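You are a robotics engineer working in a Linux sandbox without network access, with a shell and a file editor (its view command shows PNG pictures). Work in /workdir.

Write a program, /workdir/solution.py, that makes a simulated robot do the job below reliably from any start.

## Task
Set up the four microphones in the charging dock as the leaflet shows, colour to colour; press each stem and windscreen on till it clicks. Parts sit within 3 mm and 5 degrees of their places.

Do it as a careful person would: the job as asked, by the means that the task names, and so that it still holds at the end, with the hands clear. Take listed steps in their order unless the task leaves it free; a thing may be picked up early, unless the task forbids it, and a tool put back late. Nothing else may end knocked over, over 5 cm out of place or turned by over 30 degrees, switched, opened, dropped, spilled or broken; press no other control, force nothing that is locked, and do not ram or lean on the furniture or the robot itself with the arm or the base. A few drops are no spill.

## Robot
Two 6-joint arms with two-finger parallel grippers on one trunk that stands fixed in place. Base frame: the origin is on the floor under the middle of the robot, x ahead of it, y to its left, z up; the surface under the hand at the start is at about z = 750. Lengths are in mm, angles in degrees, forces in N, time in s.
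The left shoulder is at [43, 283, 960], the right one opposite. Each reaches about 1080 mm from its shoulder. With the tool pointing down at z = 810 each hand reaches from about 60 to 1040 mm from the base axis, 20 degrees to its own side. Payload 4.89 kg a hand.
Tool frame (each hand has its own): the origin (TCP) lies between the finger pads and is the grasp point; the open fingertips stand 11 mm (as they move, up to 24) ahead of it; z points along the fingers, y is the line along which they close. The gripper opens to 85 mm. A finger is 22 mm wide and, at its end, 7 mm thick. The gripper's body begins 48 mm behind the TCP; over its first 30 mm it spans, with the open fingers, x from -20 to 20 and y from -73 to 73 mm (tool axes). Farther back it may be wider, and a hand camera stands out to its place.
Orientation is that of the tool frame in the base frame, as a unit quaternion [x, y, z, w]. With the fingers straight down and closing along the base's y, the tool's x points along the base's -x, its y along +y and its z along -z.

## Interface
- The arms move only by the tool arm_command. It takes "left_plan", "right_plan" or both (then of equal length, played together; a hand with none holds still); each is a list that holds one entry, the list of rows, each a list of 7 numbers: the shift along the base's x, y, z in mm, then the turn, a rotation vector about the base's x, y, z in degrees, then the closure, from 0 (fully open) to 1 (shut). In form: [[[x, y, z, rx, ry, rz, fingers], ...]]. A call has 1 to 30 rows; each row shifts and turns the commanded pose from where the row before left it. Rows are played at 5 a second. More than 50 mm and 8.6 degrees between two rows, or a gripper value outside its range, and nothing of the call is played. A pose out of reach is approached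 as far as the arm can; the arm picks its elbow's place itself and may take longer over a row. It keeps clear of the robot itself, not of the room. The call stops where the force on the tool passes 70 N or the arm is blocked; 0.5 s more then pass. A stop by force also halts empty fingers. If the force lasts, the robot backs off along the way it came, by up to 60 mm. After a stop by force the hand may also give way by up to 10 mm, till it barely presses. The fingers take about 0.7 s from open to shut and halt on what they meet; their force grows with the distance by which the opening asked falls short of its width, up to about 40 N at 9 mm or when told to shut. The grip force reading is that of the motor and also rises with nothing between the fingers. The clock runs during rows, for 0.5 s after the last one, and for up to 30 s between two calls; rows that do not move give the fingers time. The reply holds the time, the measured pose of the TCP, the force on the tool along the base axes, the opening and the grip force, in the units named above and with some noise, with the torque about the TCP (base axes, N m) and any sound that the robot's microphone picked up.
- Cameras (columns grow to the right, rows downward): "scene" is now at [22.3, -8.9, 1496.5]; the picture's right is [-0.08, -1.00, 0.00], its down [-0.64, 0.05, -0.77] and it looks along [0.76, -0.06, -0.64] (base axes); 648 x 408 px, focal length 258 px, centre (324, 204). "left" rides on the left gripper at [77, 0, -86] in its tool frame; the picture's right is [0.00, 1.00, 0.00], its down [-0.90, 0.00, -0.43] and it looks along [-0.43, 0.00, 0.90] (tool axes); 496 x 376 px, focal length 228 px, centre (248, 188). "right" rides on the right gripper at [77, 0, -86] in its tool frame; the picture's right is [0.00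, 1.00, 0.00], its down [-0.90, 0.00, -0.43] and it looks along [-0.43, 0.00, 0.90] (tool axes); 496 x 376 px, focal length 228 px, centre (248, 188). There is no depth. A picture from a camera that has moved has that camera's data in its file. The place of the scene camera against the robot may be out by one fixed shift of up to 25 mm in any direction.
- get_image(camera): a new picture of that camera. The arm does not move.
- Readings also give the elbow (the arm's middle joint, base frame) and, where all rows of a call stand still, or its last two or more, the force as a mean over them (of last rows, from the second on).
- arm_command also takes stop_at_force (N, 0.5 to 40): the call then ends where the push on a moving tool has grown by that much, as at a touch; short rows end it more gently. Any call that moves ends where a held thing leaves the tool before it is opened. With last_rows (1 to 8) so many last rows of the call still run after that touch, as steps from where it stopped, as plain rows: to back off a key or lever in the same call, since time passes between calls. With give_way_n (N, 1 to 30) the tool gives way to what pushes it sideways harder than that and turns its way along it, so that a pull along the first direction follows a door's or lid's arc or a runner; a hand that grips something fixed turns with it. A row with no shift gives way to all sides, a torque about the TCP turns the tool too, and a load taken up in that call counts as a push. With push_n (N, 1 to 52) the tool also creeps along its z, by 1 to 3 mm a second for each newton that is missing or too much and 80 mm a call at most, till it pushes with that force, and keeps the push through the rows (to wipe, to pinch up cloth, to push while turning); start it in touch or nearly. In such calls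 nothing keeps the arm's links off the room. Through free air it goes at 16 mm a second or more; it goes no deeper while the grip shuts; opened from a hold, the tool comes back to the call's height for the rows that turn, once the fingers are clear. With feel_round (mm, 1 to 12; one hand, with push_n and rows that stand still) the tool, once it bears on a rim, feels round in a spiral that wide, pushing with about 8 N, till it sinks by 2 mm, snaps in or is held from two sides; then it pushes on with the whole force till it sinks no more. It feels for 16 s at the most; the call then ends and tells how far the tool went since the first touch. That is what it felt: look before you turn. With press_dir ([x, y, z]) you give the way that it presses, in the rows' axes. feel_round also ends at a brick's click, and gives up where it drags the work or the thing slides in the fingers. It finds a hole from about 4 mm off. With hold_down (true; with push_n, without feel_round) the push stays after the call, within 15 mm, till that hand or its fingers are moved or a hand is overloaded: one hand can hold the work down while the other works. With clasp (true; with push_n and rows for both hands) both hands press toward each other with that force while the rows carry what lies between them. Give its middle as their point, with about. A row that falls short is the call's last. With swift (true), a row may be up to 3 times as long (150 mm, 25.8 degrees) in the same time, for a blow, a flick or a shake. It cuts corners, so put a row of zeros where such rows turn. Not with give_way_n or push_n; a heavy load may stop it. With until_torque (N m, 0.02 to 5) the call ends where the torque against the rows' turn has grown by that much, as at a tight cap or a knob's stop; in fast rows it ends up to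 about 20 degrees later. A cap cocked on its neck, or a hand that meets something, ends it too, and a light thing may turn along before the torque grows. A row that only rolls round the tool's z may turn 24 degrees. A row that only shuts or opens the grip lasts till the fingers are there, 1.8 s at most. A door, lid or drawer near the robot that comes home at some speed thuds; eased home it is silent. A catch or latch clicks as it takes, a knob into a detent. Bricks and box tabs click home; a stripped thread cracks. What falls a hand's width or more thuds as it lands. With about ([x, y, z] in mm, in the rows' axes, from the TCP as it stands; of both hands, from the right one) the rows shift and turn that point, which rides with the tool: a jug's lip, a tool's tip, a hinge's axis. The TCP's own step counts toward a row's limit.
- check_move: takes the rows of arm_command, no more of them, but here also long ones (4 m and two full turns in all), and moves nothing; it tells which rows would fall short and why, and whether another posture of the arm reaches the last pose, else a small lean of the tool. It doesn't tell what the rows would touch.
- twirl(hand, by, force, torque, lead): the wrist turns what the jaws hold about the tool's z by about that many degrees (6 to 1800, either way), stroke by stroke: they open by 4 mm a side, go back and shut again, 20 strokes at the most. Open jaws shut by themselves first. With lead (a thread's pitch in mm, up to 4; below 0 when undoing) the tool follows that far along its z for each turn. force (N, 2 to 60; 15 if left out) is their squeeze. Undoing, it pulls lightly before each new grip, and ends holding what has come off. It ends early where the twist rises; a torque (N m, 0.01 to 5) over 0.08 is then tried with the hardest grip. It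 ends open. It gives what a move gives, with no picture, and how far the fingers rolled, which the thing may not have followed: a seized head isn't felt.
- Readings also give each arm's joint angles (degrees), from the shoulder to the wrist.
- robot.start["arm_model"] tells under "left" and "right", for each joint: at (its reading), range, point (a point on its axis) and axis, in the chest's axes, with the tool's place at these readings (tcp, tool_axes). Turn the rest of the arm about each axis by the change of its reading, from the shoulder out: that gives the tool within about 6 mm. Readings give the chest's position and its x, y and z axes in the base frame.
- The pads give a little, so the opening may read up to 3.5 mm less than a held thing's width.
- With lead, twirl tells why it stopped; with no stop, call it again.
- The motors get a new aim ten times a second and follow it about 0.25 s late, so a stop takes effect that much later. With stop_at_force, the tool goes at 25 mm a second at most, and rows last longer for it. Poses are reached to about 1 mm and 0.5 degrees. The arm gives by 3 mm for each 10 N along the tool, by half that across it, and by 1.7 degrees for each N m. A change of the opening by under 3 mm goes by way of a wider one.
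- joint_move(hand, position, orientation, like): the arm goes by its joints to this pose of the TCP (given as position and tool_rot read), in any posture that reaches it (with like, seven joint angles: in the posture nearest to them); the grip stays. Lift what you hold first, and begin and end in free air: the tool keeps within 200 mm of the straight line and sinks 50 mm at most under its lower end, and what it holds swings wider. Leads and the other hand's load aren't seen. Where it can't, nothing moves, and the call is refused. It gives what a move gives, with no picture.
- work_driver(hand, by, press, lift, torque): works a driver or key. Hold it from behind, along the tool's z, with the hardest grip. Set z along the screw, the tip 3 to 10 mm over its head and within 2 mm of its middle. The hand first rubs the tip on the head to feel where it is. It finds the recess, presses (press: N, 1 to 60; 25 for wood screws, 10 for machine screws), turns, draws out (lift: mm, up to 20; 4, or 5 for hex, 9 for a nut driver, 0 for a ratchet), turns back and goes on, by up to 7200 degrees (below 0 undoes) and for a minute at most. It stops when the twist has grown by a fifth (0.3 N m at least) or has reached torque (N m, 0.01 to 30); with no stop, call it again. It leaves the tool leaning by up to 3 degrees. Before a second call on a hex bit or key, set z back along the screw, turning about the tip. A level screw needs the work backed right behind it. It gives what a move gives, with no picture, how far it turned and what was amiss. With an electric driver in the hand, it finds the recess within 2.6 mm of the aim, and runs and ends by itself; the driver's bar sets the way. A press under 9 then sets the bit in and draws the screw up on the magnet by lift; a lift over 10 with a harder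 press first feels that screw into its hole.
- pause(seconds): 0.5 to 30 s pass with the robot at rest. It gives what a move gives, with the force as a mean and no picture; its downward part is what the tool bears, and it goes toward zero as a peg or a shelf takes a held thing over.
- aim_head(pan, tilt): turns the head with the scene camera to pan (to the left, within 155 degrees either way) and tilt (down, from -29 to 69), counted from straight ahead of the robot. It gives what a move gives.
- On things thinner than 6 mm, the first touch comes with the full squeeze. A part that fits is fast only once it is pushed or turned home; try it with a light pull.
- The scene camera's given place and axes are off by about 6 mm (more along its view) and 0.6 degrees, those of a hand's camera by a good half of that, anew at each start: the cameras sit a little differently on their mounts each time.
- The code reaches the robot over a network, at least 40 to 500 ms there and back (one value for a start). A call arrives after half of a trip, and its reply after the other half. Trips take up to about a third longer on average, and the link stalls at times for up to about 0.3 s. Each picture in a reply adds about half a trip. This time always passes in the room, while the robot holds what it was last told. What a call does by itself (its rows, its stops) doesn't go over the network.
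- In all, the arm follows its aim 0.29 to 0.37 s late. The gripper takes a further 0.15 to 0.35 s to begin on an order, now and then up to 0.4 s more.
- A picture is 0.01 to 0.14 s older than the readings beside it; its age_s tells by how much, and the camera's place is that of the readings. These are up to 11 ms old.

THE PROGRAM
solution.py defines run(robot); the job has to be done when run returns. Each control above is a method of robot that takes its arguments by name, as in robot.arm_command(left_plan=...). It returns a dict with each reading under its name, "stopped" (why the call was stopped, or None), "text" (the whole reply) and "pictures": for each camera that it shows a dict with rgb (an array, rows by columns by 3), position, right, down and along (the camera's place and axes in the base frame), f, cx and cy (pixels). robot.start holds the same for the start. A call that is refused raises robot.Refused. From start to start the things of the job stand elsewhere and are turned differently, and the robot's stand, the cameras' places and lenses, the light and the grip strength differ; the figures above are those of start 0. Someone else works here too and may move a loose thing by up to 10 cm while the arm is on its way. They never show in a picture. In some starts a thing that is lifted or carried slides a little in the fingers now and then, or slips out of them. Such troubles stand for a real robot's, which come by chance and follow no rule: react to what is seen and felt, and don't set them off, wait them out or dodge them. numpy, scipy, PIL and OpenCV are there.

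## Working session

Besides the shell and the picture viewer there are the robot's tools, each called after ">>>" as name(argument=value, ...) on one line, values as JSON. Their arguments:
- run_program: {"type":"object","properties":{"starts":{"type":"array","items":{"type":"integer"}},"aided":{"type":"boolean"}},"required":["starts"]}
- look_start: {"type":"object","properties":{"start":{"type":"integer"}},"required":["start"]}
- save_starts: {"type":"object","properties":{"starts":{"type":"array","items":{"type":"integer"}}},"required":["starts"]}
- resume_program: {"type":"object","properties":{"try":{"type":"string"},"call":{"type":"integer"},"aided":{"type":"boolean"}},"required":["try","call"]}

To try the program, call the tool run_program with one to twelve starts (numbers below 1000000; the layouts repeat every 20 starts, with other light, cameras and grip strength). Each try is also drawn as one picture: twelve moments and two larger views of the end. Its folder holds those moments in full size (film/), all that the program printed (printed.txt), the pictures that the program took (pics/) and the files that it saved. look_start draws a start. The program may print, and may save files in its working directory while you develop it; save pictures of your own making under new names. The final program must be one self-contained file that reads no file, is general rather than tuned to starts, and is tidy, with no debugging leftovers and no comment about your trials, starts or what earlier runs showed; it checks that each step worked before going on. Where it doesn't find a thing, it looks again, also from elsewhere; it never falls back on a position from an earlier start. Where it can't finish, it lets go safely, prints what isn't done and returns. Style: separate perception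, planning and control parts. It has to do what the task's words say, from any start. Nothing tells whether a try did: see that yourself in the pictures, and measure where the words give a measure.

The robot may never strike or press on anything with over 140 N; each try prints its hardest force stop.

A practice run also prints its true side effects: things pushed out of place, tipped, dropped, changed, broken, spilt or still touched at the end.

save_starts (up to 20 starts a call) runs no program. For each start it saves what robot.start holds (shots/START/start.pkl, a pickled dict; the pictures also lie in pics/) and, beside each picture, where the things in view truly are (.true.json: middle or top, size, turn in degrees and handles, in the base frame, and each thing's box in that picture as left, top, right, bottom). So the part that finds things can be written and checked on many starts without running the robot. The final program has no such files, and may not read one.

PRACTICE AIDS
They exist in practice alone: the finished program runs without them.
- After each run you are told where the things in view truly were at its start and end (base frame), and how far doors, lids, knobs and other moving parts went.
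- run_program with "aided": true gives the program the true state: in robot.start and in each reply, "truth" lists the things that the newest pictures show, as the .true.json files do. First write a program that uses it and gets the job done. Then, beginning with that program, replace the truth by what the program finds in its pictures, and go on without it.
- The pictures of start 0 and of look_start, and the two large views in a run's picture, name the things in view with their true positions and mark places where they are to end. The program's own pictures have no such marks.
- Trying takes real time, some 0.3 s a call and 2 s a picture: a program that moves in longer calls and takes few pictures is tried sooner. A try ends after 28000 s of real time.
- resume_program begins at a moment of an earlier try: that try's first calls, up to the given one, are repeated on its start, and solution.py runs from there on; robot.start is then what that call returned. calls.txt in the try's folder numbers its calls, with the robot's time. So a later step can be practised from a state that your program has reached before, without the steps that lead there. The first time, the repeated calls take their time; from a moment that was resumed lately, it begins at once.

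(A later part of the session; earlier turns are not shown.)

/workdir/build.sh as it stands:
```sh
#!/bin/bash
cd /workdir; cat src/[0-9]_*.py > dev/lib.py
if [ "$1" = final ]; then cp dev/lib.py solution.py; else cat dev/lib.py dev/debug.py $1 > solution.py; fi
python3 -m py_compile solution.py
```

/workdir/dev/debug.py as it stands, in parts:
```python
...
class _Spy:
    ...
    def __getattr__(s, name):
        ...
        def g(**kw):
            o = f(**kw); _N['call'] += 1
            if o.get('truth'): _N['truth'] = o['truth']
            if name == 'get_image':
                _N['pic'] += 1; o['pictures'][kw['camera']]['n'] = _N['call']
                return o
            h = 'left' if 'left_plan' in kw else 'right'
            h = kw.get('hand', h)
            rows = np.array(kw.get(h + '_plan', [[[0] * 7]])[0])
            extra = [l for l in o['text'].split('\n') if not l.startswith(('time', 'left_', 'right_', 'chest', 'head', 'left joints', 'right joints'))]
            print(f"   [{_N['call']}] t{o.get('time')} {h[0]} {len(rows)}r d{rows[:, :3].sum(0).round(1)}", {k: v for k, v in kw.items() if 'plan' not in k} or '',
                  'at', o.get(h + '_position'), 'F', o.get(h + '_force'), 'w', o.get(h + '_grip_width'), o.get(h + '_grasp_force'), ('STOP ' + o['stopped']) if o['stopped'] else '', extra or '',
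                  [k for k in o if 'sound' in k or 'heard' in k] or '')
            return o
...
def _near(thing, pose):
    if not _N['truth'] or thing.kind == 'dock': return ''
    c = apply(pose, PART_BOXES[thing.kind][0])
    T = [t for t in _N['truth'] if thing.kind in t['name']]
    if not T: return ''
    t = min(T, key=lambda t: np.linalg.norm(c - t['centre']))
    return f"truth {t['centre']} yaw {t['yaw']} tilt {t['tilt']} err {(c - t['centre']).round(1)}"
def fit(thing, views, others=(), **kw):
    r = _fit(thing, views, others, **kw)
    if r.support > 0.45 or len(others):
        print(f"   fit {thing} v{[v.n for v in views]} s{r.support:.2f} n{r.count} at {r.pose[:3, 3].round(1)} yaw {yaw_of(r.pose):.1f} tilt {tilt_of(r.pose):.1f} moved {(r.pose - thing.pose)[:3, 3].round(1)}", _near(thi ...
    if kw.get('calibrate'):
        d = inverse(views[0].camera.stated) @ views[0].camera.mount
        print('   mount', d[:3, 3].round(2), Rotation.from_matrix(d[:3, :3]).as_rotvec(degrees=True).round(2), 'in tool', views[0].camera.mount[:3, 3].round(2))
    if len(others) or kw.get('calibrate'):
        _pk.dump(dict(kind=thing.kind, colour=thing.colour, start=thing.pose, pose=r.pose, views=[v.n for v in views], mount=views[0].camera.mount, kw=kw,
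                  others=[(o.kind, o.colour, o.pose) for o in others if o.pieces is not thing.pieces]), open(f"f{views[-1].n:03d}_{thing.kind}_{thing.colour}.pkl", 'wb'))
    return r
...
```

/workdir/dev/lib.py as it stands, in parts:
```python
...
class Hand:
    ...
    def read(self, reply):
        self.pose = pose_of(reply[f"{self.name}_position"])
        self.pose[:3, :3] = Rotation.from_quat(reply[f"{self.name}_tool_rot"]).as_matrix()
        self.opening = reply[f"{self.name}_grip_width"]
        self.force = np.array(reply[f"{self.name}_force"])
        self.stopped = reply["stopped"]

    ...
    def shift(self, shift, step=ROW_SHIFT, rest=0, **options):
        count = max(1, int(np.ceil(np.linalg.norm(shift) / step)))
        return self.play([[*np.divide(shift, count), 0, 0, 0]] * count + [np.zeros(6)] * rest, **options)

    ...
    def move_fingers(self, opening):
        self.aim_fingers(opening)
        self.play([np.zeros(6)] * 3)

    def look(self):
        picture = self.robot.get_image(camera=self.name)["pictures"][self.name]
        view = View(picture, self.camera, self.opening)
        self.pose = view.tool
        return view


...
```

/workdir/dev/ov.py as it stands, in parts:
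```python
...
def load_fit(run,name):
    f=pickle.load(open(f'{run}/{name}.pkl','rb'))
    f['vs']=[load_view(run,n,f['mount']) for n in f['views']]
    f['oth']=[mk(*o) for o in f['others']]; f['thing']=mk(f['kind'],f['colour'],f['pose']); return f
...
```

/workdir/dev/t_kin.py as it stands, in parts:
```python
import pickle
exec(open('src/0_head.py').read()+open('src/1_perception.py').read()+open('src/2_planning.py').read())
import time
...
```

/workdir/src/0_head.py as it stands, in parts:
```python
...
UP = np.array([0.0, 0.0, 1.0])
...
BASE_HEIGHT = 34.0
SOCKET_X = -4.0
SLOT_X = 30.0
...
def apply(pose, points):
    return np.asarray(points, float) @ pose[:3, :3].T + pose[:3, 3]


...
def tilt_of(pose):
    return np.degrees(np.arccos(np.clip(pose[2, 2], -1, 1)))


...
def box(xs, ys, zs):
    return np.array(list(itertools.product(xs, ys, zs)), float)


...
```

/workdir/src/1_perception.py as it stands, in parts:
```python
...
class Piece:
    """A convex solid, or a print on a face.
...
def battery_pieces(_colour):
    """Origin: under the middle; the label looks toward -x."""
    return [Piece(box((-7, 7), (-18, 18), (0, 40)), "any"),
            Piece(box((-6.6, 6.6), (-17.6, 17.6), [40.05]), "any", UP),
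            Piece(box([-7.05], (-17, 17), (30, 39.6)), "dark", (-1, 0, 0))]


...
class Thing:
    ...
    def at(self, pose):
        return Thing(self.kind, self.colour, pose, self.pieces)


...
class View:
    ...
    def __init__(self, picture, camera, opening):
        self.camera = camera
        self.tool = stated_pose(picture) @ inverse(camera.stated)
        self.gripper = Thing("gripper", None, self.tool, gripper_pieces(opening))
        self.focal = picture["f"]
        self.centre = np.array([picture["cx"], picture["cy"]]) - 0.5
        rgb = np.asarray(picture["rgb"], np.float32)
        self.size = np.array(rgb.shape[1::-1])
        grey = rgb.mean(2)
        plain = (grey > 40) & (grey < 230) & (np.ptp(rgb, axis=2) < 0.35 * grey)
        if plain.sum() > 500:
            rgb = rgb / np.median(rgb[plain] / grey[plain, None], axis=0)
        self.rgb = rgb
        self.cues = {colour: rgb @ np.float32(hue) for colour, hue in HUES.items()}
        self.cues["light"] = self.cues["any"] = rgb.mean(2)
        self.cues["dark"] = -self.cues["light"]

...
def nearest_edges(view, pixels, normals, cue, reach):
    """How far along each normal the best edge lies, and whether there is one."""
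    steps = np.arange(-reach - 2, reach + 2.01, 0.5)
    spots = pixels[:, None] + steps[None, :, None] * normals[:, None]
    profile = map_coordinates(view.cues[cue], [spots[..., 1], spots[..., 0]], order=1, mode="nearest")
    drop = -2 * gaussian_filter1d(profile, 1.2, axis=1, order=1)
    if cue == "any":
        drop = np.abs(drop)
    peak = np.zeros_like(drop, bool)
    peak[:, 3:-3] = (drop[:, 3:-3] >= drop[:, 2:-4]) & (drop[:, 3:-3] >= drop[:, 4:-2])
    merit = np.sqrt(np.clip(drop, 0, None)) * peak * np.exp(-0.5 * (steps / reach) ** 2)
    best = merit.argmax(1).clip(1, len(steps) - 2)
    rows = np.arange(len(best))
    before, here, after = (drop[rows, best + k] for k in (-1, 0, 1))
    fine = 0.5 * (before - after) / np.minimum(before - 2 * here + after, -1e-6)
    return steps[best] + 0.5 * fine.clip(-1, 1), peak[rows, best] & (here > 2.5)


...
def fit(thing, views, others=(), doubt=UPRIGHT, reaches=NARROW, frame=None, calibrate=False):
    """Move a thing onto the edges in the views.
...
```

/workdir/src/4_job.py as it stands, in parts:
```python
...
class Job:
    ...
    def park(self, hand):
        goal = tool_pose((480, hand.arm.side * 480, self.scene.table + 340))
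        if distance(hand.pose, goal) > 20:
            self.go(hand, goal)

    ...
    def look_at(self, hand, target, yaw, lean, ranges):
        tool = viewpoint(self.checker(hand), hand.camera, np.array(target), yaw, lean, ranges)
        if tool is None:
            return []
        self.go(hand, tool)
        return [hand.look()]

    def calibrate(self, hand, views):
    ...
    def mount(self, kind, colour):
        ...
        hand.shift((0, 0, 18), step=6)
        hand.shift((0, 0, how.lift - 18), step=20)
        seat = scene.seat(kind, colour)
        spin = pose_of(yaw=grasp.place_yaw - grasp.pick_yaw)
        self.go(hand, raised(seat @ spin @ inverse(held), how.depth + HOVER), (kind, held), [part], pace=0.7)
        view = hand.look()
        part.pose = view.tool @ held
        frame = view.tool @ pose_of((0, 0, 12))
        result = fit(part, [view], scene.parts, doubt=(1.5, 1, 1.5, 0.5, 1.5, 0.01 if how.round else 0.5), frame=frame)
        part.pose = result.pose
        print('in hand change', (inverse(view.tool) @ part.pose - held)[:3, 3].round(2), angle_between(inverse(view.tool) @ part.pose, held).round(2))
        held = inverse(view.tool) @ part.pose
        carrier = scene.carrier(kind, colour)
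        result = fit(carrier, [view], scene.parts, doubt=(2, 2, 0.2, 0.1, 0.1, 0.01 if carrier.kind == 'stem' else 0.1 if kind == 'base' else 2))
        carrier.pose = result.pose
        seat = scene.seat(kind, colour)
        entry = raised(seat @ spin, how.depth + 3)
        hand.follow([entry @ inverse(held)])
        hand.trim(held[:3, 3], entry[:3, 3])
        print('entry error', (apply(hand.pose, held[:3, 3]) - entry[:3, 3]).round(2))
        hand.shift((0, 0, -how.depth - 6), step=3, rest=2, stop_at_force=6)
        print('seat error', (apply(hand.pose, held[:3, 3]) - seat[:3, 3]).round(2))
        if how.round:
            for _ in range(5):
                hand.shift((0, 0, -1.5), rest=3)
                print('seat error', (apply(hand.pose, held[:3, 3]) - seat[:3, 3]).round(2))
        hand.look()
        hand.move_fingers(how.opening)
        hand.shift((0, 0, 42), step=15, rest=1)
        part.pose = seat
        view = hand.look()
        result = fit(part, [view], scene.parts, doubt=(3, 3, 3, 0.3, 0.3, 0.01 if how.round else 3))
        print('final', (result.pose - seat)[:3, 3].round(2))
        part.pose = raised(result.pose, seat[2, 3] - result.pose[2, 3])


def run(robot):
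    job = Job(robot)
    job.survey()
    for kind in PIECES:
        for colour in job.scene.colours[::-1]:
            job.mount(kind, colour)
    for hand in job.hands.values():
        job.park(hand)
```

View /workdir/pics/o1.png

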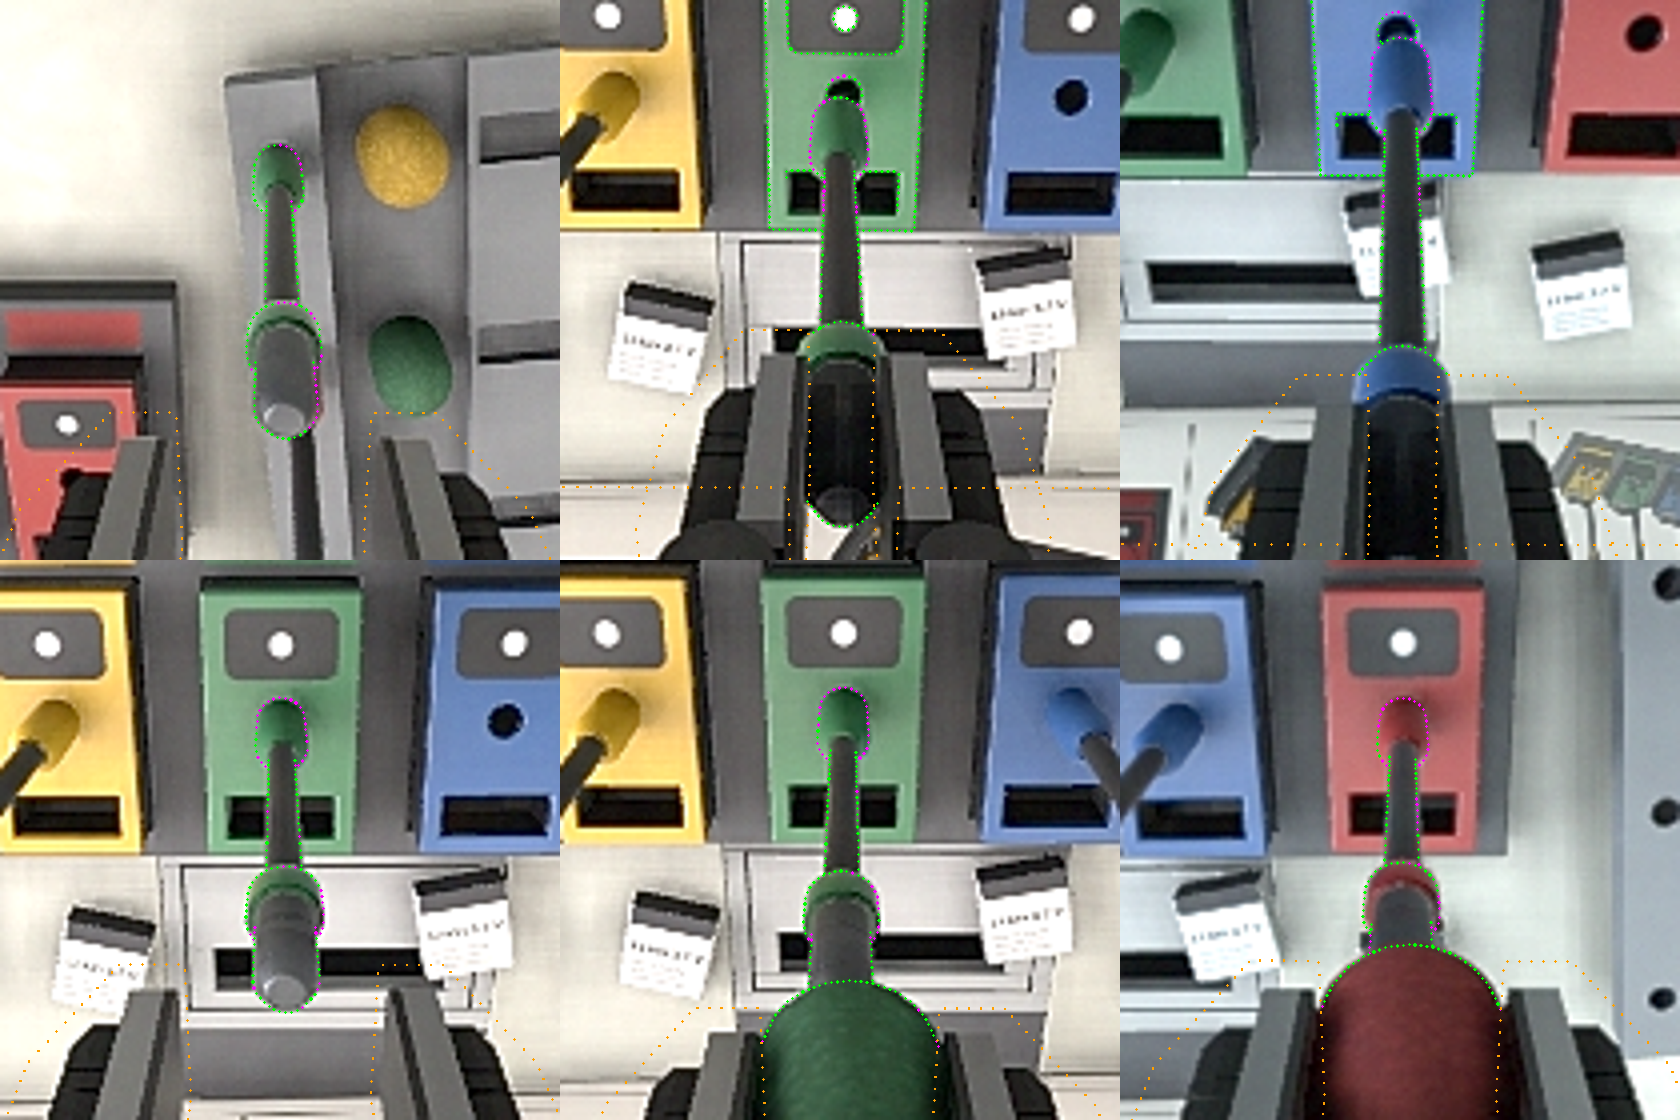

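```bash
cd /workdir; python3 - <<'EOF'
import re
p='src/1_perception.py'; s=open(p).read()
s=s.replace('''    return [Piece(box((-7, 7), (-18, 18), (0, 40)), "any"),
            Piece(box((-6.6, 6.6), (-17.6, 17.6), [40.05]), "any", UP),
            Piece(box([-7.05], (-17, 17), (30, 39.6)), "dark", (-1, 0, 0))]''','''    pieces = [Piece(box((-6.2, 6.2), (-17.55, 17.55), (0, 40)), "any")]
    for side in (-1, 1):
        pieces.append(Piece(box([6.25 * side], (-17.55, 17.55), (30, 40)), "dark", (side, 0, 0)))
    return pieces''')
s=s.replace('''    profile = map_coordinates(view.cues[cue], [spots[..., 1], spots[..., 0]], order=1, mode="nearest")
    drop = -2 * gaussian_filter1d(profile, 1.2, axis=1, order=1)
    if cue == "any":
        drop = np.abs(drop)
''','''    layers = view.rgb.transpose(2, 0, 1) if cue == "any" else [view.cues[cue]]
    profiles = [map_coordinates(layer, [spots[..., 1], spots[..., 0]], order=1, mode="nearest")
                for layer in layers]
    drops = -2 * gaussian_filter1d(profiles, 1.2, axis=2, order=1)
    drop = np.sqrt((drops ** 2).mean(0)) if cue == "any" else drops[0]
''')
s=s.replace('self.cues["light"] = self.cues["any"] = rgb.mean(2)','self.cues["light"] = rgb.mean(2)')
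open(p,'w').write(s)
p='src/0_head.py'; s=open(p).read()
s=s.replace('SOCKET_X = -4.0','SOCKET_X = -3.3')
open(p,'w').write(s)
EOF
./build.sh; python3 - <<'EOF'
import sys; sys.path.insert(0,'/workdir/dev')
import os; os.chdir('/workdir')
from ov import *
run='runs/005_start0'
for n in ['f126_battery_yellow','f147_battery_green','f169_battery_blue','f186_battery_red','f118_battery_yellow','f135_battery_green','f161_battery_blue','f178_battery_red']:
    f=load_fit(run,n); v=f['vs'][0]
    T=min([x for x in v.truth if 'battery' in x['name']],key=lambda x:np.linalg.norm(np.array(x['centre'])-f['start'][:3,3]))
    r=fit(f['thing'].at(f['start']),[v],f['oth'],**f['kw'])
    print(n,round(r.support,2),r.count,(apply(f['start'],(0,0,20))-T['centre']).round(1),(apply(r.pose,(0,0,20))-T['centre']).round(1),tilt_of(r.pose).round(1))
EOF
```

```text
f126_battery_yellow 0.89 209 [0.6 0.4 0.8] [ 0.7  0.3 -0.9] 1.1
f147_battery_green 0.95 190 [ 0.4 -0.9  0.7] [ 1.1  0.2 -0.7] 0.9
f169_battery_blue 0.94 200 [ 1.4 -1.2  0.5] [ 0.5 -0.1 -0. ] 1.0
f186_battery_red 0.93 198 [1.2 0.9 0.6] [ 1.   0.2 -0.6] 1.4
f118_battery_yellow 0.91 180 [-0.1 -0.6  0.5] [-0.1  0.9  0.4] 0.0
f135_battery_green 0.81 194 [-0.5 -0.5  0.5] [-0.3  0.3  0.4] 0.0
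f161_battery_blue 0.9 197 [ 0.1 -0.4  0.5] [ 0.6 -0.1  0.4] 0.0
f178_battery_red 0.93 188 [-0.4  0.6  0.5] [0.  0.6 0.4] 0.0
```

```bash
cd /workdir; python3 - <<'EOF'
p='src/4_job.py'; s=open(p).read()
s=s.replace("doubt=(1.5, 1, 1.5, 0.5, 1.5, 0.01 if how.round else 0.5), frame=frame)","doubt=(0.3, 1, 0.3, 0.2, 0.1, 0.01 if how.round else 0.2), frame=frame)")
s=s.replace("""            job.mount(kind, colour)
""","""            try:
                job.mount(kind, colour)
            except Exception as error:
                print('FAILED', kind, colour, repr(error))
""")
s=s.replace("for _ in range(5):\n                hand.shift((0, 0, -1.5), rest=3)","for _ in range(1):\n                hand.shift((0, 0, -4), rest=3)")
s=s.replace("""        hand.shift((0, 0, -how.depth - 6), step=3, rest=2, stop_at_force=6)""","""        hand.shift((0, 0, -how.depth - 8), step=3, rest=2, stop_at_force=6)""")
s=s.replace("        hand.look()\n        hand.move_fingers(how.opening)","        hand.move_fingers(how.opening)")
s=s.replace("    for hand in job.hands.values():\n        job.park(hand)\n","    for hand in job.hands.values():\n        job.park(hand)\n    print('.\\n' * 60)\n")
open(p,'w').write(s)
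p='dev/debug.py'; s=open(p).read()
s=s.replace("""_near(thing, r.pose))
    if kw""","""_near(thing, r.pose), 'pred', _near(thing, thing.pose).split('err')[-1])
    if kw""")
s=s.replace("""            extra = [l for l in o['text'].split('\\n') if not l.startswith(('time', 'left_', 'right_', 'chest', 'head', 'left joints', 'right joints'))]""",
"""            extra = [l for l in o['text'].split('\\n') if not l.startswith(('time', 'left_', 'right_', 'chest', 'head', 'left joints', 'right joints', 'stopped', 'heard'))]""")
s=s.replace("('STOP ' + o['stopped']) if","('STOP ' + o['stopped'].split('; the commanded')[0].replace('the force on the tool changed by as much as was asked', 'touch')) if")
s=s.replace("[k for k in o if 'sound' in k or 'heard' in k] or '')","('HEARD', o['heard']) if o.get('heard') else '')")
open(p,'w').write(s)
EOF
./build.sh
```

```text
(no output)
```

>>> run_program(starts=[2,4,6,7], aided=true)

```text
start 2: the program ran to its end; ended at 643 s after 352 calls; force stops 0; side effects: none; picture: runs/006_start2/film.png
truly, at the start (base frame, mm): microphone base middle [819.0, -324.0, 787.0], turned 0.0 degrees; battery pack middle [670.0, 195.0, 790.0], turned -93.0 degrees; microphone base middle [663.0, -325.0, 787.0], turned 0.0 degrees; battery pack middle [748.0, 191.0, 790.0], turned -93.0 degrees; microphone base middle [897.0, -324.0, 787.0], turned 0.0 degrees; battery pack middle [860.0, 132.0, 790.0], turned 101.0 degrees; microphone base middle [741.0, -324.0, 787.0], turned 0.0 degrees; battery pack middle [903.0, 183.0, 790.0], turned -93.0 degrees; gooseneck stem middle [743.0, 104.0, 860.0], turned -93.0 degrees; foam windscreen middle [901.0, 137.0, 790.0], turned -93.0 degrees; gooseneck stem middle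 [899.0, 96.0, 860.0], turned -93.0 degrees; foam windscreen middle [823.0, 141.0, 790.0], turned -93.0 degrees; gooseneck stem middle [665.0, 108.0, 860.0], turned -93.0 degrees; foam windscreen middle [745.0, 145.0, 790.0], turned -93.0 degrees; gooseneck stem middle [821.0, 100.0, 860.0], turned -93.0 degrees; foam windscreen middle [667.0, 149.0, 790.0], turned -93.0 degrees
truly, at the end (base frame, mm): microphone base middle [807.0, 24.0, 779.0], turned -90.0 degrees; battery pack middle [837.0, -195.0, 790.0], turned -90.0 degrees; microphone base middle [806.0, -49.0, 779.0], turned -90.0 degrees; battery pack middle [837.0, -121.0, 790.0], turned -90.0 degrees; microphone base middle [807.0, -121.0, 779.0], turned -90.0 degrees; battery pack middle [859.0, 132.0, 791.0], turned 105.0 degrees; microphone base middle [807.0, -195.0, 779.0], turned -90.0 degrees; battery pack middle [836.0, 23.0, 790.0], turned -91.0 degrees; gooseneck stem middle [804.0, 24.0, 871.0], turned -91.0 degrees; foam windscreen middle [804.0, 24.0, 953.0], turned -18.0 degrees; gooseneck stem middle [803.0, -49.0, 871.0], turned -78.0 degrees; foam windscreen middle [803.0, -49.0, 953.0], turned -48.0 degrees; gooseneck stem middle [804.0, -121.0, 871.0], turned -93.0 degrees; foam windscreen middle [804.0, -121.0, 953.0], turned -168.0 degrees; gooseneck stem middle [804.0, -195.0, 871.0], turned -123.0 degrees; foam windscreen middle [804.0, -195.0, 953.0], turned -168.0 degrees
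   0.  -21.2] {'stop_at_force': 8} at [901.8, 136.7, 802.5] F [-0.4, -0.4, 0.5] w 40.3 0.0   
   [336] t613.6 l 3r d[0. 0. 0.]  at [901.8, 136.7, 802.5] F [0.0, 0.8, -0.4] w 27.9 24.7   
   [337] t615.0 l 3r d[ 0.  0. 18.]  at [901.9, 136.7, 820.7] F [0.2, -0.6, -1.1] w 27.9 24.7   
   [338] t616.3 l 2r d[ 0.  0. 37.]  at [901.9, 136.3, 858.4] F [-0.9, -0.4, 0.0] w 27.9 24.8   
   [339] t621.2 l 20r d[ -98.7 -112.   144.7]  at [803.5, 24.0, 1002.7] F [-0.3, -0.2, -0.6] w 27.9 25.0   
   fit red windscreen v[340] s0.84 n90 at [803.8  24.  971. ] yaw 74.7 tilt 0.3 moved [-0.5  0.5 -0.5] truth [803.0, 24.0, 991.0] yaw -18.0 tilt 0 err [ 0.9 -0.   0. ] pred  [ 1.4 -0.5  0.5]
in hand change [0.49 0.47 0.5 ] 0.06
   fit red stem v[340] s0.51 n106 at [803.8  23.5 781. ] yaw -0.2 tilt 0.2 moved [0.3 0.1 0. ] truth [803.0, 24.0, 871.0] yaw -91.0 tilt 0 err [ 0.9 -0.3 -1.5] pred  [ 0.5 -0.4 -1.5]
   [341] t622.8 l 2r d[ -0.   0. -10.]  at [803.4, 24.3, 992.5] F [-0.1, -1.2, -0.3] w 27.9 24.8   
   [342] t624.1 l 2r d[ 0.3 -0.1  0.1]  at [804.5, 24.2, 992.2] F [0.0, 0.9, 0.3] w 27.9 25.0   
   [343] t625.4 l 2r d[-0.5 -0.1  0.3]  at [803.7, 23.8, 993.4] F [-0.4, 0.0, 0.1] w 27.9 25.0   
   [344] t626.7 l 2r d[ 0.1  0.3 -0.6]  at [803.9, 23.7, 991.9] F [-0.8, 0.8, -0.7] w 27.9 24.5   
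   [345] t627.9 l 2r d[-0.1  0.3  0.6]  at [803.8, 24.6, 992.9] F [0.1, 0.6, 0.8] w 27.9 24.7   
   [346] t629.2 l 2r d[ 0.  -0.4 -0.2]  at [803.8, 24.5, 992.9] F [-0.1, -0.6, -0.5] w 27.9 24.9   
entry error [-0.02  0.36  0.31]
   [347] t632.5 l 14r d[  0.   0. -34.] {'stop_at_force': 6} at [803.7, 24.4, 965.3] F [-0.4, 0.0, 0.1] w 27.9 25.2 STOP stopped in row 13 (left hand): touch  ('HEARD', 'snap')
seat error [-0.12  0.26  1.71]
   [348] t634.2 l 4r d[ 0.  0. -4.]  at [803.7, 24.4, 965.3] F [-0.4, 0.2, 7.3] w 27.9 24.9   
seat error [-0.12  0.26  1.71]
   [349] t636.5 l 3r d[0. 0. 0.]  at [803.7, 24.5, 965.3] F [-0.1, 0.5, -0.6] w 40.1 0.0   
   [350] t638.1 l 4r d[ 0.  0. 42.]  at [803.4, 24.2, 1003.0] F [0.3, -0.2, -0.2] w 40.1 0.1   
   fit red windscreen v[351] s0.82 n100 at [804.4  23.3 932.8] yaw -0.2 tilt 0.2 moved [ 0.5 -0.6  0.8] truth [804.0, 24.0, 953.0] yaw -18.0 tilt 0 err [ 0.5 -0.7 -0.2] pred  [-0.1 -0.  -1. ]
final [ 0.54 -0.62  0.78]
   [352] t643.4 l 20r d[-323.6  456.1   86.1]  at [480.4, 480.3, 1088.7] F [-0.5, 0.2, -0.8] w 40.1 0.0   
.
.
.
.
.
.
.
.
.
.
.
.
.
.
.
.
.
.
.
.
.
.
.
.
.
.
.
.
.
.
.
.
.
.
.
.
.
.
.
.
.
.
.
.
.
.
.
.
.
.
.
.
.
.
.
.
.
.
.
.

cpu 11.0

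start 4: the program ran to its end; ended at 540 s after 281 calls; force stops 0; side effects: none; picture: runs/006_start4/film.png
truly, at the start (base frame, mm): microphone base middle [843.0, -321.0, 787.0], turned 6.0 degrees; battery pack middle [682.0, 207.0, 790.0], turned -94.0 degrees; microphone base middle [688.0, -339.0, 787.0], turned 6.0 degrees; battery pack middle [759.0, 202.0, 790.0], turned -94.0 degrees; microphone base middle [920.0, -312.0, 787.0], turned 6.0 degrees; battery pack middle [837.0, 197.0, 790.0], turned -94.0 degrees; microphone base middle [765.0, -330.0, 787.0], turned 6.0 degrees; battery pack middle [915.0, 192.0, 790.0], turned -94.0 degrees; gooseneck stem middle [754.0, 115.0, 860.0], turned -94.0 degrees; foam windscreen middle [912.0, 146.0, 790.0], turned -94.0 degrees; gooseneck stem middle [910.0, 105.0, 860.0], turned -94.0 degrees; foam windscreen middle [834.0, 151.0, 790.0], turned -94.0 degrees; gooseneck stem middle [676.0, 120.0, 860.0], turned -94.0 degrees; foam windscreen middle [757.0, 156.0, 790.0], turned -94.0 degrees; gooseneck stem middle [832.0, 110.0, 860.0], turned -94.0 degrees; foam windscreen middle [679.0, 161.0, 790.0], turned -94.0 degrees
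truly, at the end (base frame, mm): microphone base middle [807.0, 24.0, 779.0], turned -90.0 degrees; battery pack middle [836.0, -196.0, 790.0], turned -91.0 degrees; microphone base middle [807.0, -49.0, 779.0], turned -90.0 degrees; battery pack middle [759.0, 202.0, 790.0], turned -94.0 degrees; microphone base middle [915.0, -310.0, 787.0], turned 11.0 degrees; battery pack middle [837.0, -49.0, 790.0], turned -90.0 degrees; microphone base middle [806.0, -195.0, 779.0], turned -91.0 degrees; battery pack middle [837.0, 24.0, 790.0], turned -90.0 degrees; gooseneck stem middle [745.0, 106.0, 861.0], turned -92.0 degrees; foam windscreen middle [802.0, 23.0, 816.0], turned -19.0 degrees; gooseneck stem middle [804.0, -49.0, 871.0], turned -78.0 degrees; foam windscreen middle [834.0, 151.0, 790.0], turned -94.0 degrees; gooseneck stem middle [915.0, -312.0, 879.0], turned -83.0 degrees; foam windscreen middle [756.0, 156.0, 790.0], turned -94.0 degrees; gooseneck stem middle [803.0, -195.0, 871.0], turned -109.0 degrees; foam windscreen middle [803.0, -195.0, 953.0], turned -170.0 degrees
] w 40.2 0.1   
   [264] t507.7 l 6r d[  0.    0.  -21.2] {'stop_at_force': 8} at [911.8, 146.5, 802.2] F [0.3, -0.1, -0.1] w 40.2 0.1   
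   [265] t509.6 l 3r d[0. 0. 0.]  at [911.7, 146.6, 802.2] F [1.5, 0.4, 0.2] w 28.0 21.5   
   [266] t511.1 l 3r d[ 0.  0. 18.]  at [911.5, 146.6, 821.5] F [0.5, 0.1, 0.6] w 28.0 21.8   
   [267] t512.5 l 2r d[ 0.  0. 37.]  at [911.5, 146.3, 858.1] F [-0.9, 0.2, -0.6] w 28.0 22.2   
   [268] t517.4 l 20r d[-110.8 -123.1  145.9]  at [801.1, 22.5, 1003.4] F [0.7, 0.0, 0.4] w 28.0 22.1   
   fit red windscreen v[269] s0.60 n115 at [801.6  23.1 971.6] yaw 74.9 tilt 0.4 moved [-0.   0.1 -0.4] truth [802.0, 23.0, 991.0] yaw -19.0 tilt 0 err [-0.4  0.3  0.6] pred  [-0.3  0.1  1. ]
in hand change [0.03 0.12 0.35] 0.03
   fit red stem v[269] s0.08 n113 at [801.6  23.1 781.7] yaw -0.2 tilt 0.2 moved [ 0.6 -0.1  0. ] truth [804.0, -49.0, 871.0] yaw -78.0 tilt 0 err [-2.2 72.4 -0.8] pred  [-2.8 72.5 -0.8]
   [270] t519.2 l 2r d[  0.5   0.3 -10. ]  at [801.6, 22.6, 992.6] F [-0.4, -1.2, -0.2] w 28.0 22.1   
   [271] t520.4 l 2r d[-0.2  0.4  0.6]  at [801.9, 23.5, 993.7] F [-0.6, 0.8, 0.0] w 28.0 21.8   
   [272] t521.7 l 2r d[-0.5 -0.3 -0.3]  at [800.9, 23.6, 993.6] F [0.2, 0.1, 0.2] w 28.0 22.0   
   [273] t523.0 l 2r d[ 0.3 -0.4 -0.2]  at [800.9, 23.7, 993.6] F [-0.6, 0.2, -0.6] w 28.0 22.1   
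   [274] t524.3 l 2r d[ 0.3 -0.5 -0.2]  at [800.5, 22.6, 993.5] F [0.1, 0.3, 0.6] w 28.0 22.5   
   [275] t525.6 l 2r d[ 0.7  0.4 -0.1]  at [801.8, 23.9, 993.7] F [-0.2, 0.1, 0.9] w 28.0 22.5   
entry error [0.48 0.8  0.32]
   [276] t529.3 l 14r d[  0.   0. -34.] {'stop_at_force': 6} at [802.0, 23.2, 959.6] F [-1.0, -0.6, -0.2] w 28.0 21.6   
seat error [ 0.68  0.1  -4.78]
   [277] t531.0 l 4r d[ 0.  0. -4.]  at [801.8, 23.0, 955.7] F [0.9, 0.2, 0.2] w 28.0 21.7   
seat error [ 0.48 -0.1  -8.68]
   [278] t532.8 l 3r d[0. 0. 0.]  at [801.8, 23.0, 955.7] F [1.3, 0.0, 0.6] w 40.1 0.2   ('HEARD', 'thud')
   [279] t534.5 l 4r d[ 0.  0. 42.]  at [801.4, 24.4, 997.3] F [-0.5, -1.5, -0.7] w 40.1 0.1   
   fit red windscreen v[280] s0.09 n110 at [802.2  24.  932.9] yaw -0.2 tilt 0.2 moved [0.2 0.4 0.2] truth [802.0, 23.0, 816.0] yaw -19.0 tilt 0 err [  0.2   1.1 136.9] pred  [  0.    0.6 136.7]
final [0.17 0.44 0.17]
   [281] t540.0 l 20r d[-321.5  455.9   93.1]  at [481.1, 478.7, 1089.8] F [-0.6, -0.8, -0.1] w 40.1 0.0   
.
.
.
.
.
.
.
.
.
.
.
.
.
.
.
.
.
.
.
.
.
.
.
.
.
.
.
.
.
.
.
.
.
.
.
.
.
.
.
.
.
.
.
.
.
.
.
.
.
.
.
.
.
.
.
.
.
.
.
.

cpu 11.2

start 6: the program ran to its end; ended at 711 s after 341 calls; force stops 0; side effects: none; picture: runs/006_start6/film.png
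truly, at the start (base frame, mm): microphone base middle [821.0, -329.0, 787.0], turned -2.0 degrees; battery pack middle [698.0, 186.0, 790.0], turned -83.0 degrees; microphone base middle [665.0, -324.0, 787.0], turned -2.0 degrees; battery pack middle [775.0, 195.0, 790.0], turned -83.0 degrees; microphone base middle [899.0, -331.0, 787.0], turned -2.0 degrees; battery pack middle [853.0, 204.0, 790.0], turned -83.0 degrees; microphone base middle [743.0, -326.0, 787.0], turned -2.0 degrees; battery pack middle [930.0, 213.0, 790.0], turned -83.0 degrees; gooseneck stem middle [785.0, 108.0, 860.0], turned -83.0 degrees; foam windscreen middle [936.0, 167.0, 790.0], turned -83.0 degrees; gooseneck stem middle [940.0, 126.0, 860.0], turned -83.0 degrees; foam windscreen middle [858.0, 158.0, 790.0], turned -83.0 degrees; gooseneck stem middle [708.0, 99.0, 860.0], turned -83.0 degrees; foam windscreen middle [781.0, 149.0, 790.0], turned -83.0 degrees; gooseneck stem middle [863.0, 117.0, 860.0], turned -83.0 degrees; foam windscreen middle [703.0, 140.0, 790.0], turned -83.0 degrees
truly, at the end (base frame, mm): microphone base middle [807.0, 24.0, 779.0], turned -90.0 degrees; battery pack middle [837.0, -195.0, 790.0], turned -90.0 degrees; microphone base middle [806.0, -49.0, 779.0], turned -90.0 degrees; battery pack middle [775.0, 195.0, 790.0], turned -83.0 degrees; microphone base middle [807.0, -123.0, 779.0], turned -90.0 degrees; battery pack middle [837.0, -50.0, 790.0], turned -91.0 degrees; microphone base middle [807.0, -195.0, 779.0], turned -90.0 degrees; battery pack middle [837.0, 24.0, 790.0], turned -91.0 degrees; gooseneck stem middle [804.0, 24.0, 871.0], turned -84.0 degrees; foam windscreen middle [804.0, 24.0, 953.0], turned -24.0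 degrees; gooseneck stem middle [803.0, -49.0, 871.0], turned -68.0 degrees; foam windscreen middle [803.0, -49.0, 953.0], turned -54.0 degrees; gooseneck stem middle [804.0, -123.0, 871.0], turned -84.0 degrees; foam windscreen middle [804.0, -123.0, 953.0], turned -158.0 degrees; gooseneck stem middle [804.0, -195.0, 871.0], turned -113.0 degrees; foam windscreen middle [804.0, -195.0, 953.0], turned -24.0 degrees
67.0, 790.0] yaw -83.0 tilt 0 err [ 0.5 -0.6  1.4] pred  [ 0.4 -0.5  1.2]
   [325] t674.7 l 2r d[ -0.1  -0.3 -19.9]  at [935.7, 167.9, 824.9] F [0.4, 0.4, 0.2] w 39.7 0.2   
   [326] t676.2 l 2r d[ 0.2 -0.5 -0.1]  at [935.6, 166.7, 825.1] F [0.3, -0.7, -0.1] w 39.7 0.1   
   [327] t677.8 l 2r d[ 0.2  0.5 -0.2]  at [935.6, 166.7, 825.1] F [-0.4, -0.3, 0.5] w 39.7 0.0   
   [328] t679.3 l 2r d[ 0.2  0.5 -0.2]  at [935.7, 167.6, 824.3] F [0.0, -1.1, -0.4] w 39.7 0.1   
   [329] t681.6 l 6r d[  0.    0.  -21.5] {'stop_at_force': 8} at [935.6, 167.7, 803.1] F [-0.6, -0.5, -0.1] w 39.7 0.0   
   [330] t684.0 l 3r d[0. 0. 0.]  at [935.8, 167.6, 803.0] F [-0.8, 0.3, -0.1] w 27.5 38.7   
   [331] t685.7 l 3r d[ 0.  0. 18.]  at [935.7, 167.6, 820.1] F [-1.0, 0.1, -0.6] w 27.5 38.7   
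   [332] t687.3 l 2r d[ 0.  0. 37.]  at [935.9, 167.5, 856.8] F [-0.4, -0.4, 0.5] w 27.5 39.2   
   [333] t692.5 l 20r d[-132.6 -143.   147. ]  at [803.4, 25.5, 1004.2] F [0.5, 1.0, 0.2] w 27.5 38.9   
   fit red windscreen v[334] s0.78 n88 at [804.5  25.  972.2] yaw 59.7 tilt 0.5 moved [-0.3  0.1 -0.2] truth [804.0, 25.0, 992.0] yaw -24.0 tilt 0 err [0.6 0.1 0.2] pred  [ 0.9 -0.   0.4]
in hand change [0.31 0.09 0.2 ] 0.01
   fit red stem v[334] s0.65 n123 at [804.2  23.7 781.2] yaw -0.3 tilt 0.4 moved [ 0.6 -0.2  0. ] truth [804.0, 24.0, 871.0] yaw -84.0 tilt 0 err [ 0.9  0.  -1.3] pred  [ 0.3  0.2 -1.4]
   [335] t694.8 l 2r d[  0.8  -0.7 -11. ]  at [803.8, 24.2, 993.6] F [-1.0, 0.3, 0.1] w 27.5 39.3   
entry error [-0.22 -0.06  0.54]
   [336] t698.3 l 14r d[  0.   0. -34.] {'stop_at_force': 6} at [803.1, 24.4, 965.8] F [-0.2, 0.3, -0.3] w 27.5 38.3 STOP stopped in row 12 (left hand): touch  ('HEARD', 'snap')
seat error [-1.05  0.2   1.74]
   [337] t700.1 l 4r d[ 0.  0. -4.]  at [803.5, 24.3, 965.8] F [-1.8, 0.8, 7.7] w 27.5 39.2   
seat error [-0.65  0.1   1.74]
   [338] t702.6 l 3r d[0. 0. 0.]  at [803.2, 24.4, 965.9] F [0.1, 0.2, 0.1] w 40.6 0.1   
   [339] t704.5 l 4r d[ 0.  0. 42.]  at [803.1, 24.6, 1004.4] F [0.4, 0.9, 1.0] w 40.6 0.0   
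   fit red windscreen v[340] s1.00 n106 at [804.4  24.  934.1] yaw -0.3 tilt 0.5 moved [-0.8 -0.2  2. ] truth [804.0, 24.0, 953.0] yaw -24.0 tilt 0 err [0.6 0.1 1.1] pred  [ 1.4  0.3 -0.8]
final [-0.84 -0.24  1.95]
   [341] t710.4 l 20r d[-323.2  455.8   85.3]  at [479.5, 479.7, 1089.6] F [0.2, 0.4, 0.1] w 40.6 0.0   
.
.
.
.
.
.
.
.
.
.
.
.
.
.
.
.
.
.
.
.
.
.
.
.
.
.
.
.
.
.
.
.
.
.
.
.
.
.
.
.
.
.
.
.
.
.
.
.
.
.
.
.
.
.
.
.
.
.
.
.

cpu 10.5

start 7: the program ran to its end; ended at 620 s after 340 calls; force stops 0; side effects: none; picture: runs/006_start7/film.png
truly, at the start (base frame, mm): microphone base middle [843.0, -333.0, 787.0], turned -1.0 degrees; battery pack middle [692.0, 184.0, 790.0], turned -85.0 degrees; microphone base middle [687.0, -330.0, 787.0], turned -1.0 degrees; battery pack middle [770.0, 191.0, 790.0], turned -85.0 degrees; microphone base middle [921.0, -334.0, 787.0], turned -1.0 degrees; battery pack middle [847.0, 199.0, 790.0], turned -85.0 degrees; microphone base middle [765.0, -345.0, 787.0], turned -176.0 degrees; battery pack middle [925.0, 206.0, 790.0], turned -85.0 degrees; gooseneck stem middle [778.0, 105.0, 860.0], turned -85.0 degrees; foam windscreen middle [929.0, 160.0, 790.0], turned -85.0 degrees; gooseneck stem middle [933.0, 119.0, 860.0], turned -85.0 degrees; foam windscreen middle [851.0, 153.0, 790.0], turned -85.0 degrees; gooseneck stem middle [700.0, 98.0, 860.0], turned -85.0 degrees; foam windscreen middle [774.0, 146.0, 790.0], turned -85.0 degrees; gooseneck stem middle [855.0, 112.0, 860.0], turned -85.0 degrees; foam windscreen middle [696.0, 138.0, 790.0], turned -85.0 degrees
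truly, at the end (base frame, mm): microphone base middle [807.0, 25.0, 779.0], turned -90.0 degrees; battery pack middle [837.0, -195.0, 790.0], turned -90.0 degrees; microphone base middle [806.0, -49.0, 779.0], turned -91.0 degrees; battery pack middle [837.0, -123.0, 790.0], turned -90.0 degrees; microphone base middle [807.0, -122.0, 779.0], turned -90.0 degrees; battery pack middle [836.0, -49.0, 790.0], turned -91.0 degrees; microphone base middle [807.0, -195.0, 779.0], turned -90.0 degrees; battery pack middle [837.0, 24.0, 790.0], turned -90.0 degrees; gooseneck stem middle [804.0, 25.0, 871.0], turned -85.0 degrees; foam windscreen middle [804.0, 25.0, 953.0], turned -25.0 degrees; gooseneck stem middle [803.0, -48.0, 871.0], turned -70.0 degrees; foam windscreen middle [803.0, -48.0, 953.0], turned -40.0 degrees; gooseneck stem middle [804.0, -122.0, 871.0], turned -85.0 degrees; foam windscreen middle [804.0, -122.0, 953.0], turned -160.0 degrees; gooseneck stem middle [804.0, -195.0, 871.0], turned -115.0 degrees; foam windscreen middle [804.0, -195.0, 953.0], turned -9.0 degrees
0.4  0.4 -0.2]  at [928.3, 161.3, 823.3] F [-0.8, -0.2, 0.3] w 39.4 0.0   
   [324] t590.2 l 2r d[ 0.1 -0.4  1. ]  at [928.8, 160.0, 825.0] F [0.3, -0.2, 0.3] w 39.4 0.0   
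   [325] t591.5 l 2r d[-0.3  0.6 -0.3]  at [929.2, 161.3, 824.0] F [0.5, -1.1, -0.4] w 39.4 0.0   
   [326] t592.7 l 2r d[-0.7 -0.4  0.5]  at [927.9, 160.1, 825.1] F [-0.1, -0.2, 0.5] w 39.4 0.0   
   [327] t594.7 l 6r d[  0.    0.  -22.5] {'stop_at_force': 8} at [927.4, 160.4, 801.8] F [-0.1, 0.1, -0.2] w 39.4 0.0   
   [328] t596.5 l 3r d[0. 0. 0.]  at [927.4, 160.4, 802.0] F [0.3, 0.5, 0.1] w 27.7 24.7   
   [329] t598.0 l 3r d[ 0.  0. 18.]  at [927.8, 160.2, 820.4] F [0.6, 0.8, -0.8] w 27.7 24.4   
   [330] t599.2 l 2r d[ 0.  0. 37.]  at [927.4, 160.4, 856.8] F [0.2, -0.5, -0.8] w 27.7 24.9   
   [331] t603.6 l 18r d[-125.  -136.3  146.1]  at [802.7, 24.5, 1004.0] F [-0.4, 0.0, -0.3] w 27.7 24.7   
   fit red windscreen v[332] s0.91 n85 at [803.9  25.1 972.9] yaw 59.7 tilt 0.1 moved [-0.4 -1.  -0.3] truth [804.0, 25.0, 992.0] yaw -26.0 tilt 0 err [-0.2  0.   0.9] pred  [0.2 1.  1.2]
in hand change [ 0.38 -1.01  0.3 ] 0.01
   fit red stem v[332] s0.61 n122 at [804.1  24.9 781.3] yaw -0.1 tilt 0.1 moved [0.7 0.3 0. ] truth [803.0, 25.0, 871.0] yaw -85.0 tilt 0 err [ 1.3  0.1 -1.2] pred  [ 0.5 -0.1 -1.2]
   [333] t605.2 l 2r d[  0.5   0.3 -11.6]  at [802.7, 24.9, 992.7] F [0.5, -0.6, -0.4] w 27.7 24.7   
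   [334] t606.5 l 2r d[ 0.6  0.2 -0.4]  at [803.7, 25.4, 991.4] F [0.0, 0.4, -0.7] w 27.7 24.4   
entry error [ 0.26  0.22 -0.8 ]
   [335] t609.6 l 14r d[  0.   0. -34.] {'stop_at_force': 6} at [802.9, 25.0, 965.5] F [-1.5, 0.5, 0.9] w 27.7 24.7 STOP stopped in row 12 (left hand): touch  ('HEARD', 'snap')
seat error [-0.6  -0.18  2.3 ]
   [336] t611.3 l 4r d[ 0.  0. -4.]  at [803.5, 24.7, 965.3] F [-3.2, 0.1, 6.1] w 27.7 25.1   
seat error [-0.06 -0.48  2.1 ]
   [337] t613.3 l 3r d[0. 0. 0.]  at [804.2, 25.0, 965.4] F [-0.3, 0.1, 0.1] w 41.0 0.0   
   [338] t614.9 l 4r d[ 0.  0. 42.]  at [803.4, 25.1, 1003.0] F [-0.4, -0.4, 0.4] w 41.0 0.1   
   fit red windscreen v[339] s1.00 n102 at [804.2  25.1 933.7] yaw -0.1 tilt 0.2 moved [-0.1 -0.1  1.4] truth [804.0, 25.0, 953.0] yaw -25.0 tilt 0 err [0.3 0.2 0.7] pred  [ 0.4  0.3 -0.7]
final [-0.11 -0.13  1.42]
   [340] t620.2 l 20r d[-323.3  454.7   87. ]  at [480.0, 478.5, 1089.7] F [0.7, 0.2, -0.2] w 41.0 0.1   
.
.
.
.
.
.
.
.
.
.
.
.
.
.
.
.
.
.
.
.
.
.
.
.
.
.
.
.
.
.
.
.
.
.
.
.
.
.
.
.
.
.
.
.
.
.
.
.
.
.
.
.
.
.
.
.
.
.
.
.

cpu 12.1
```

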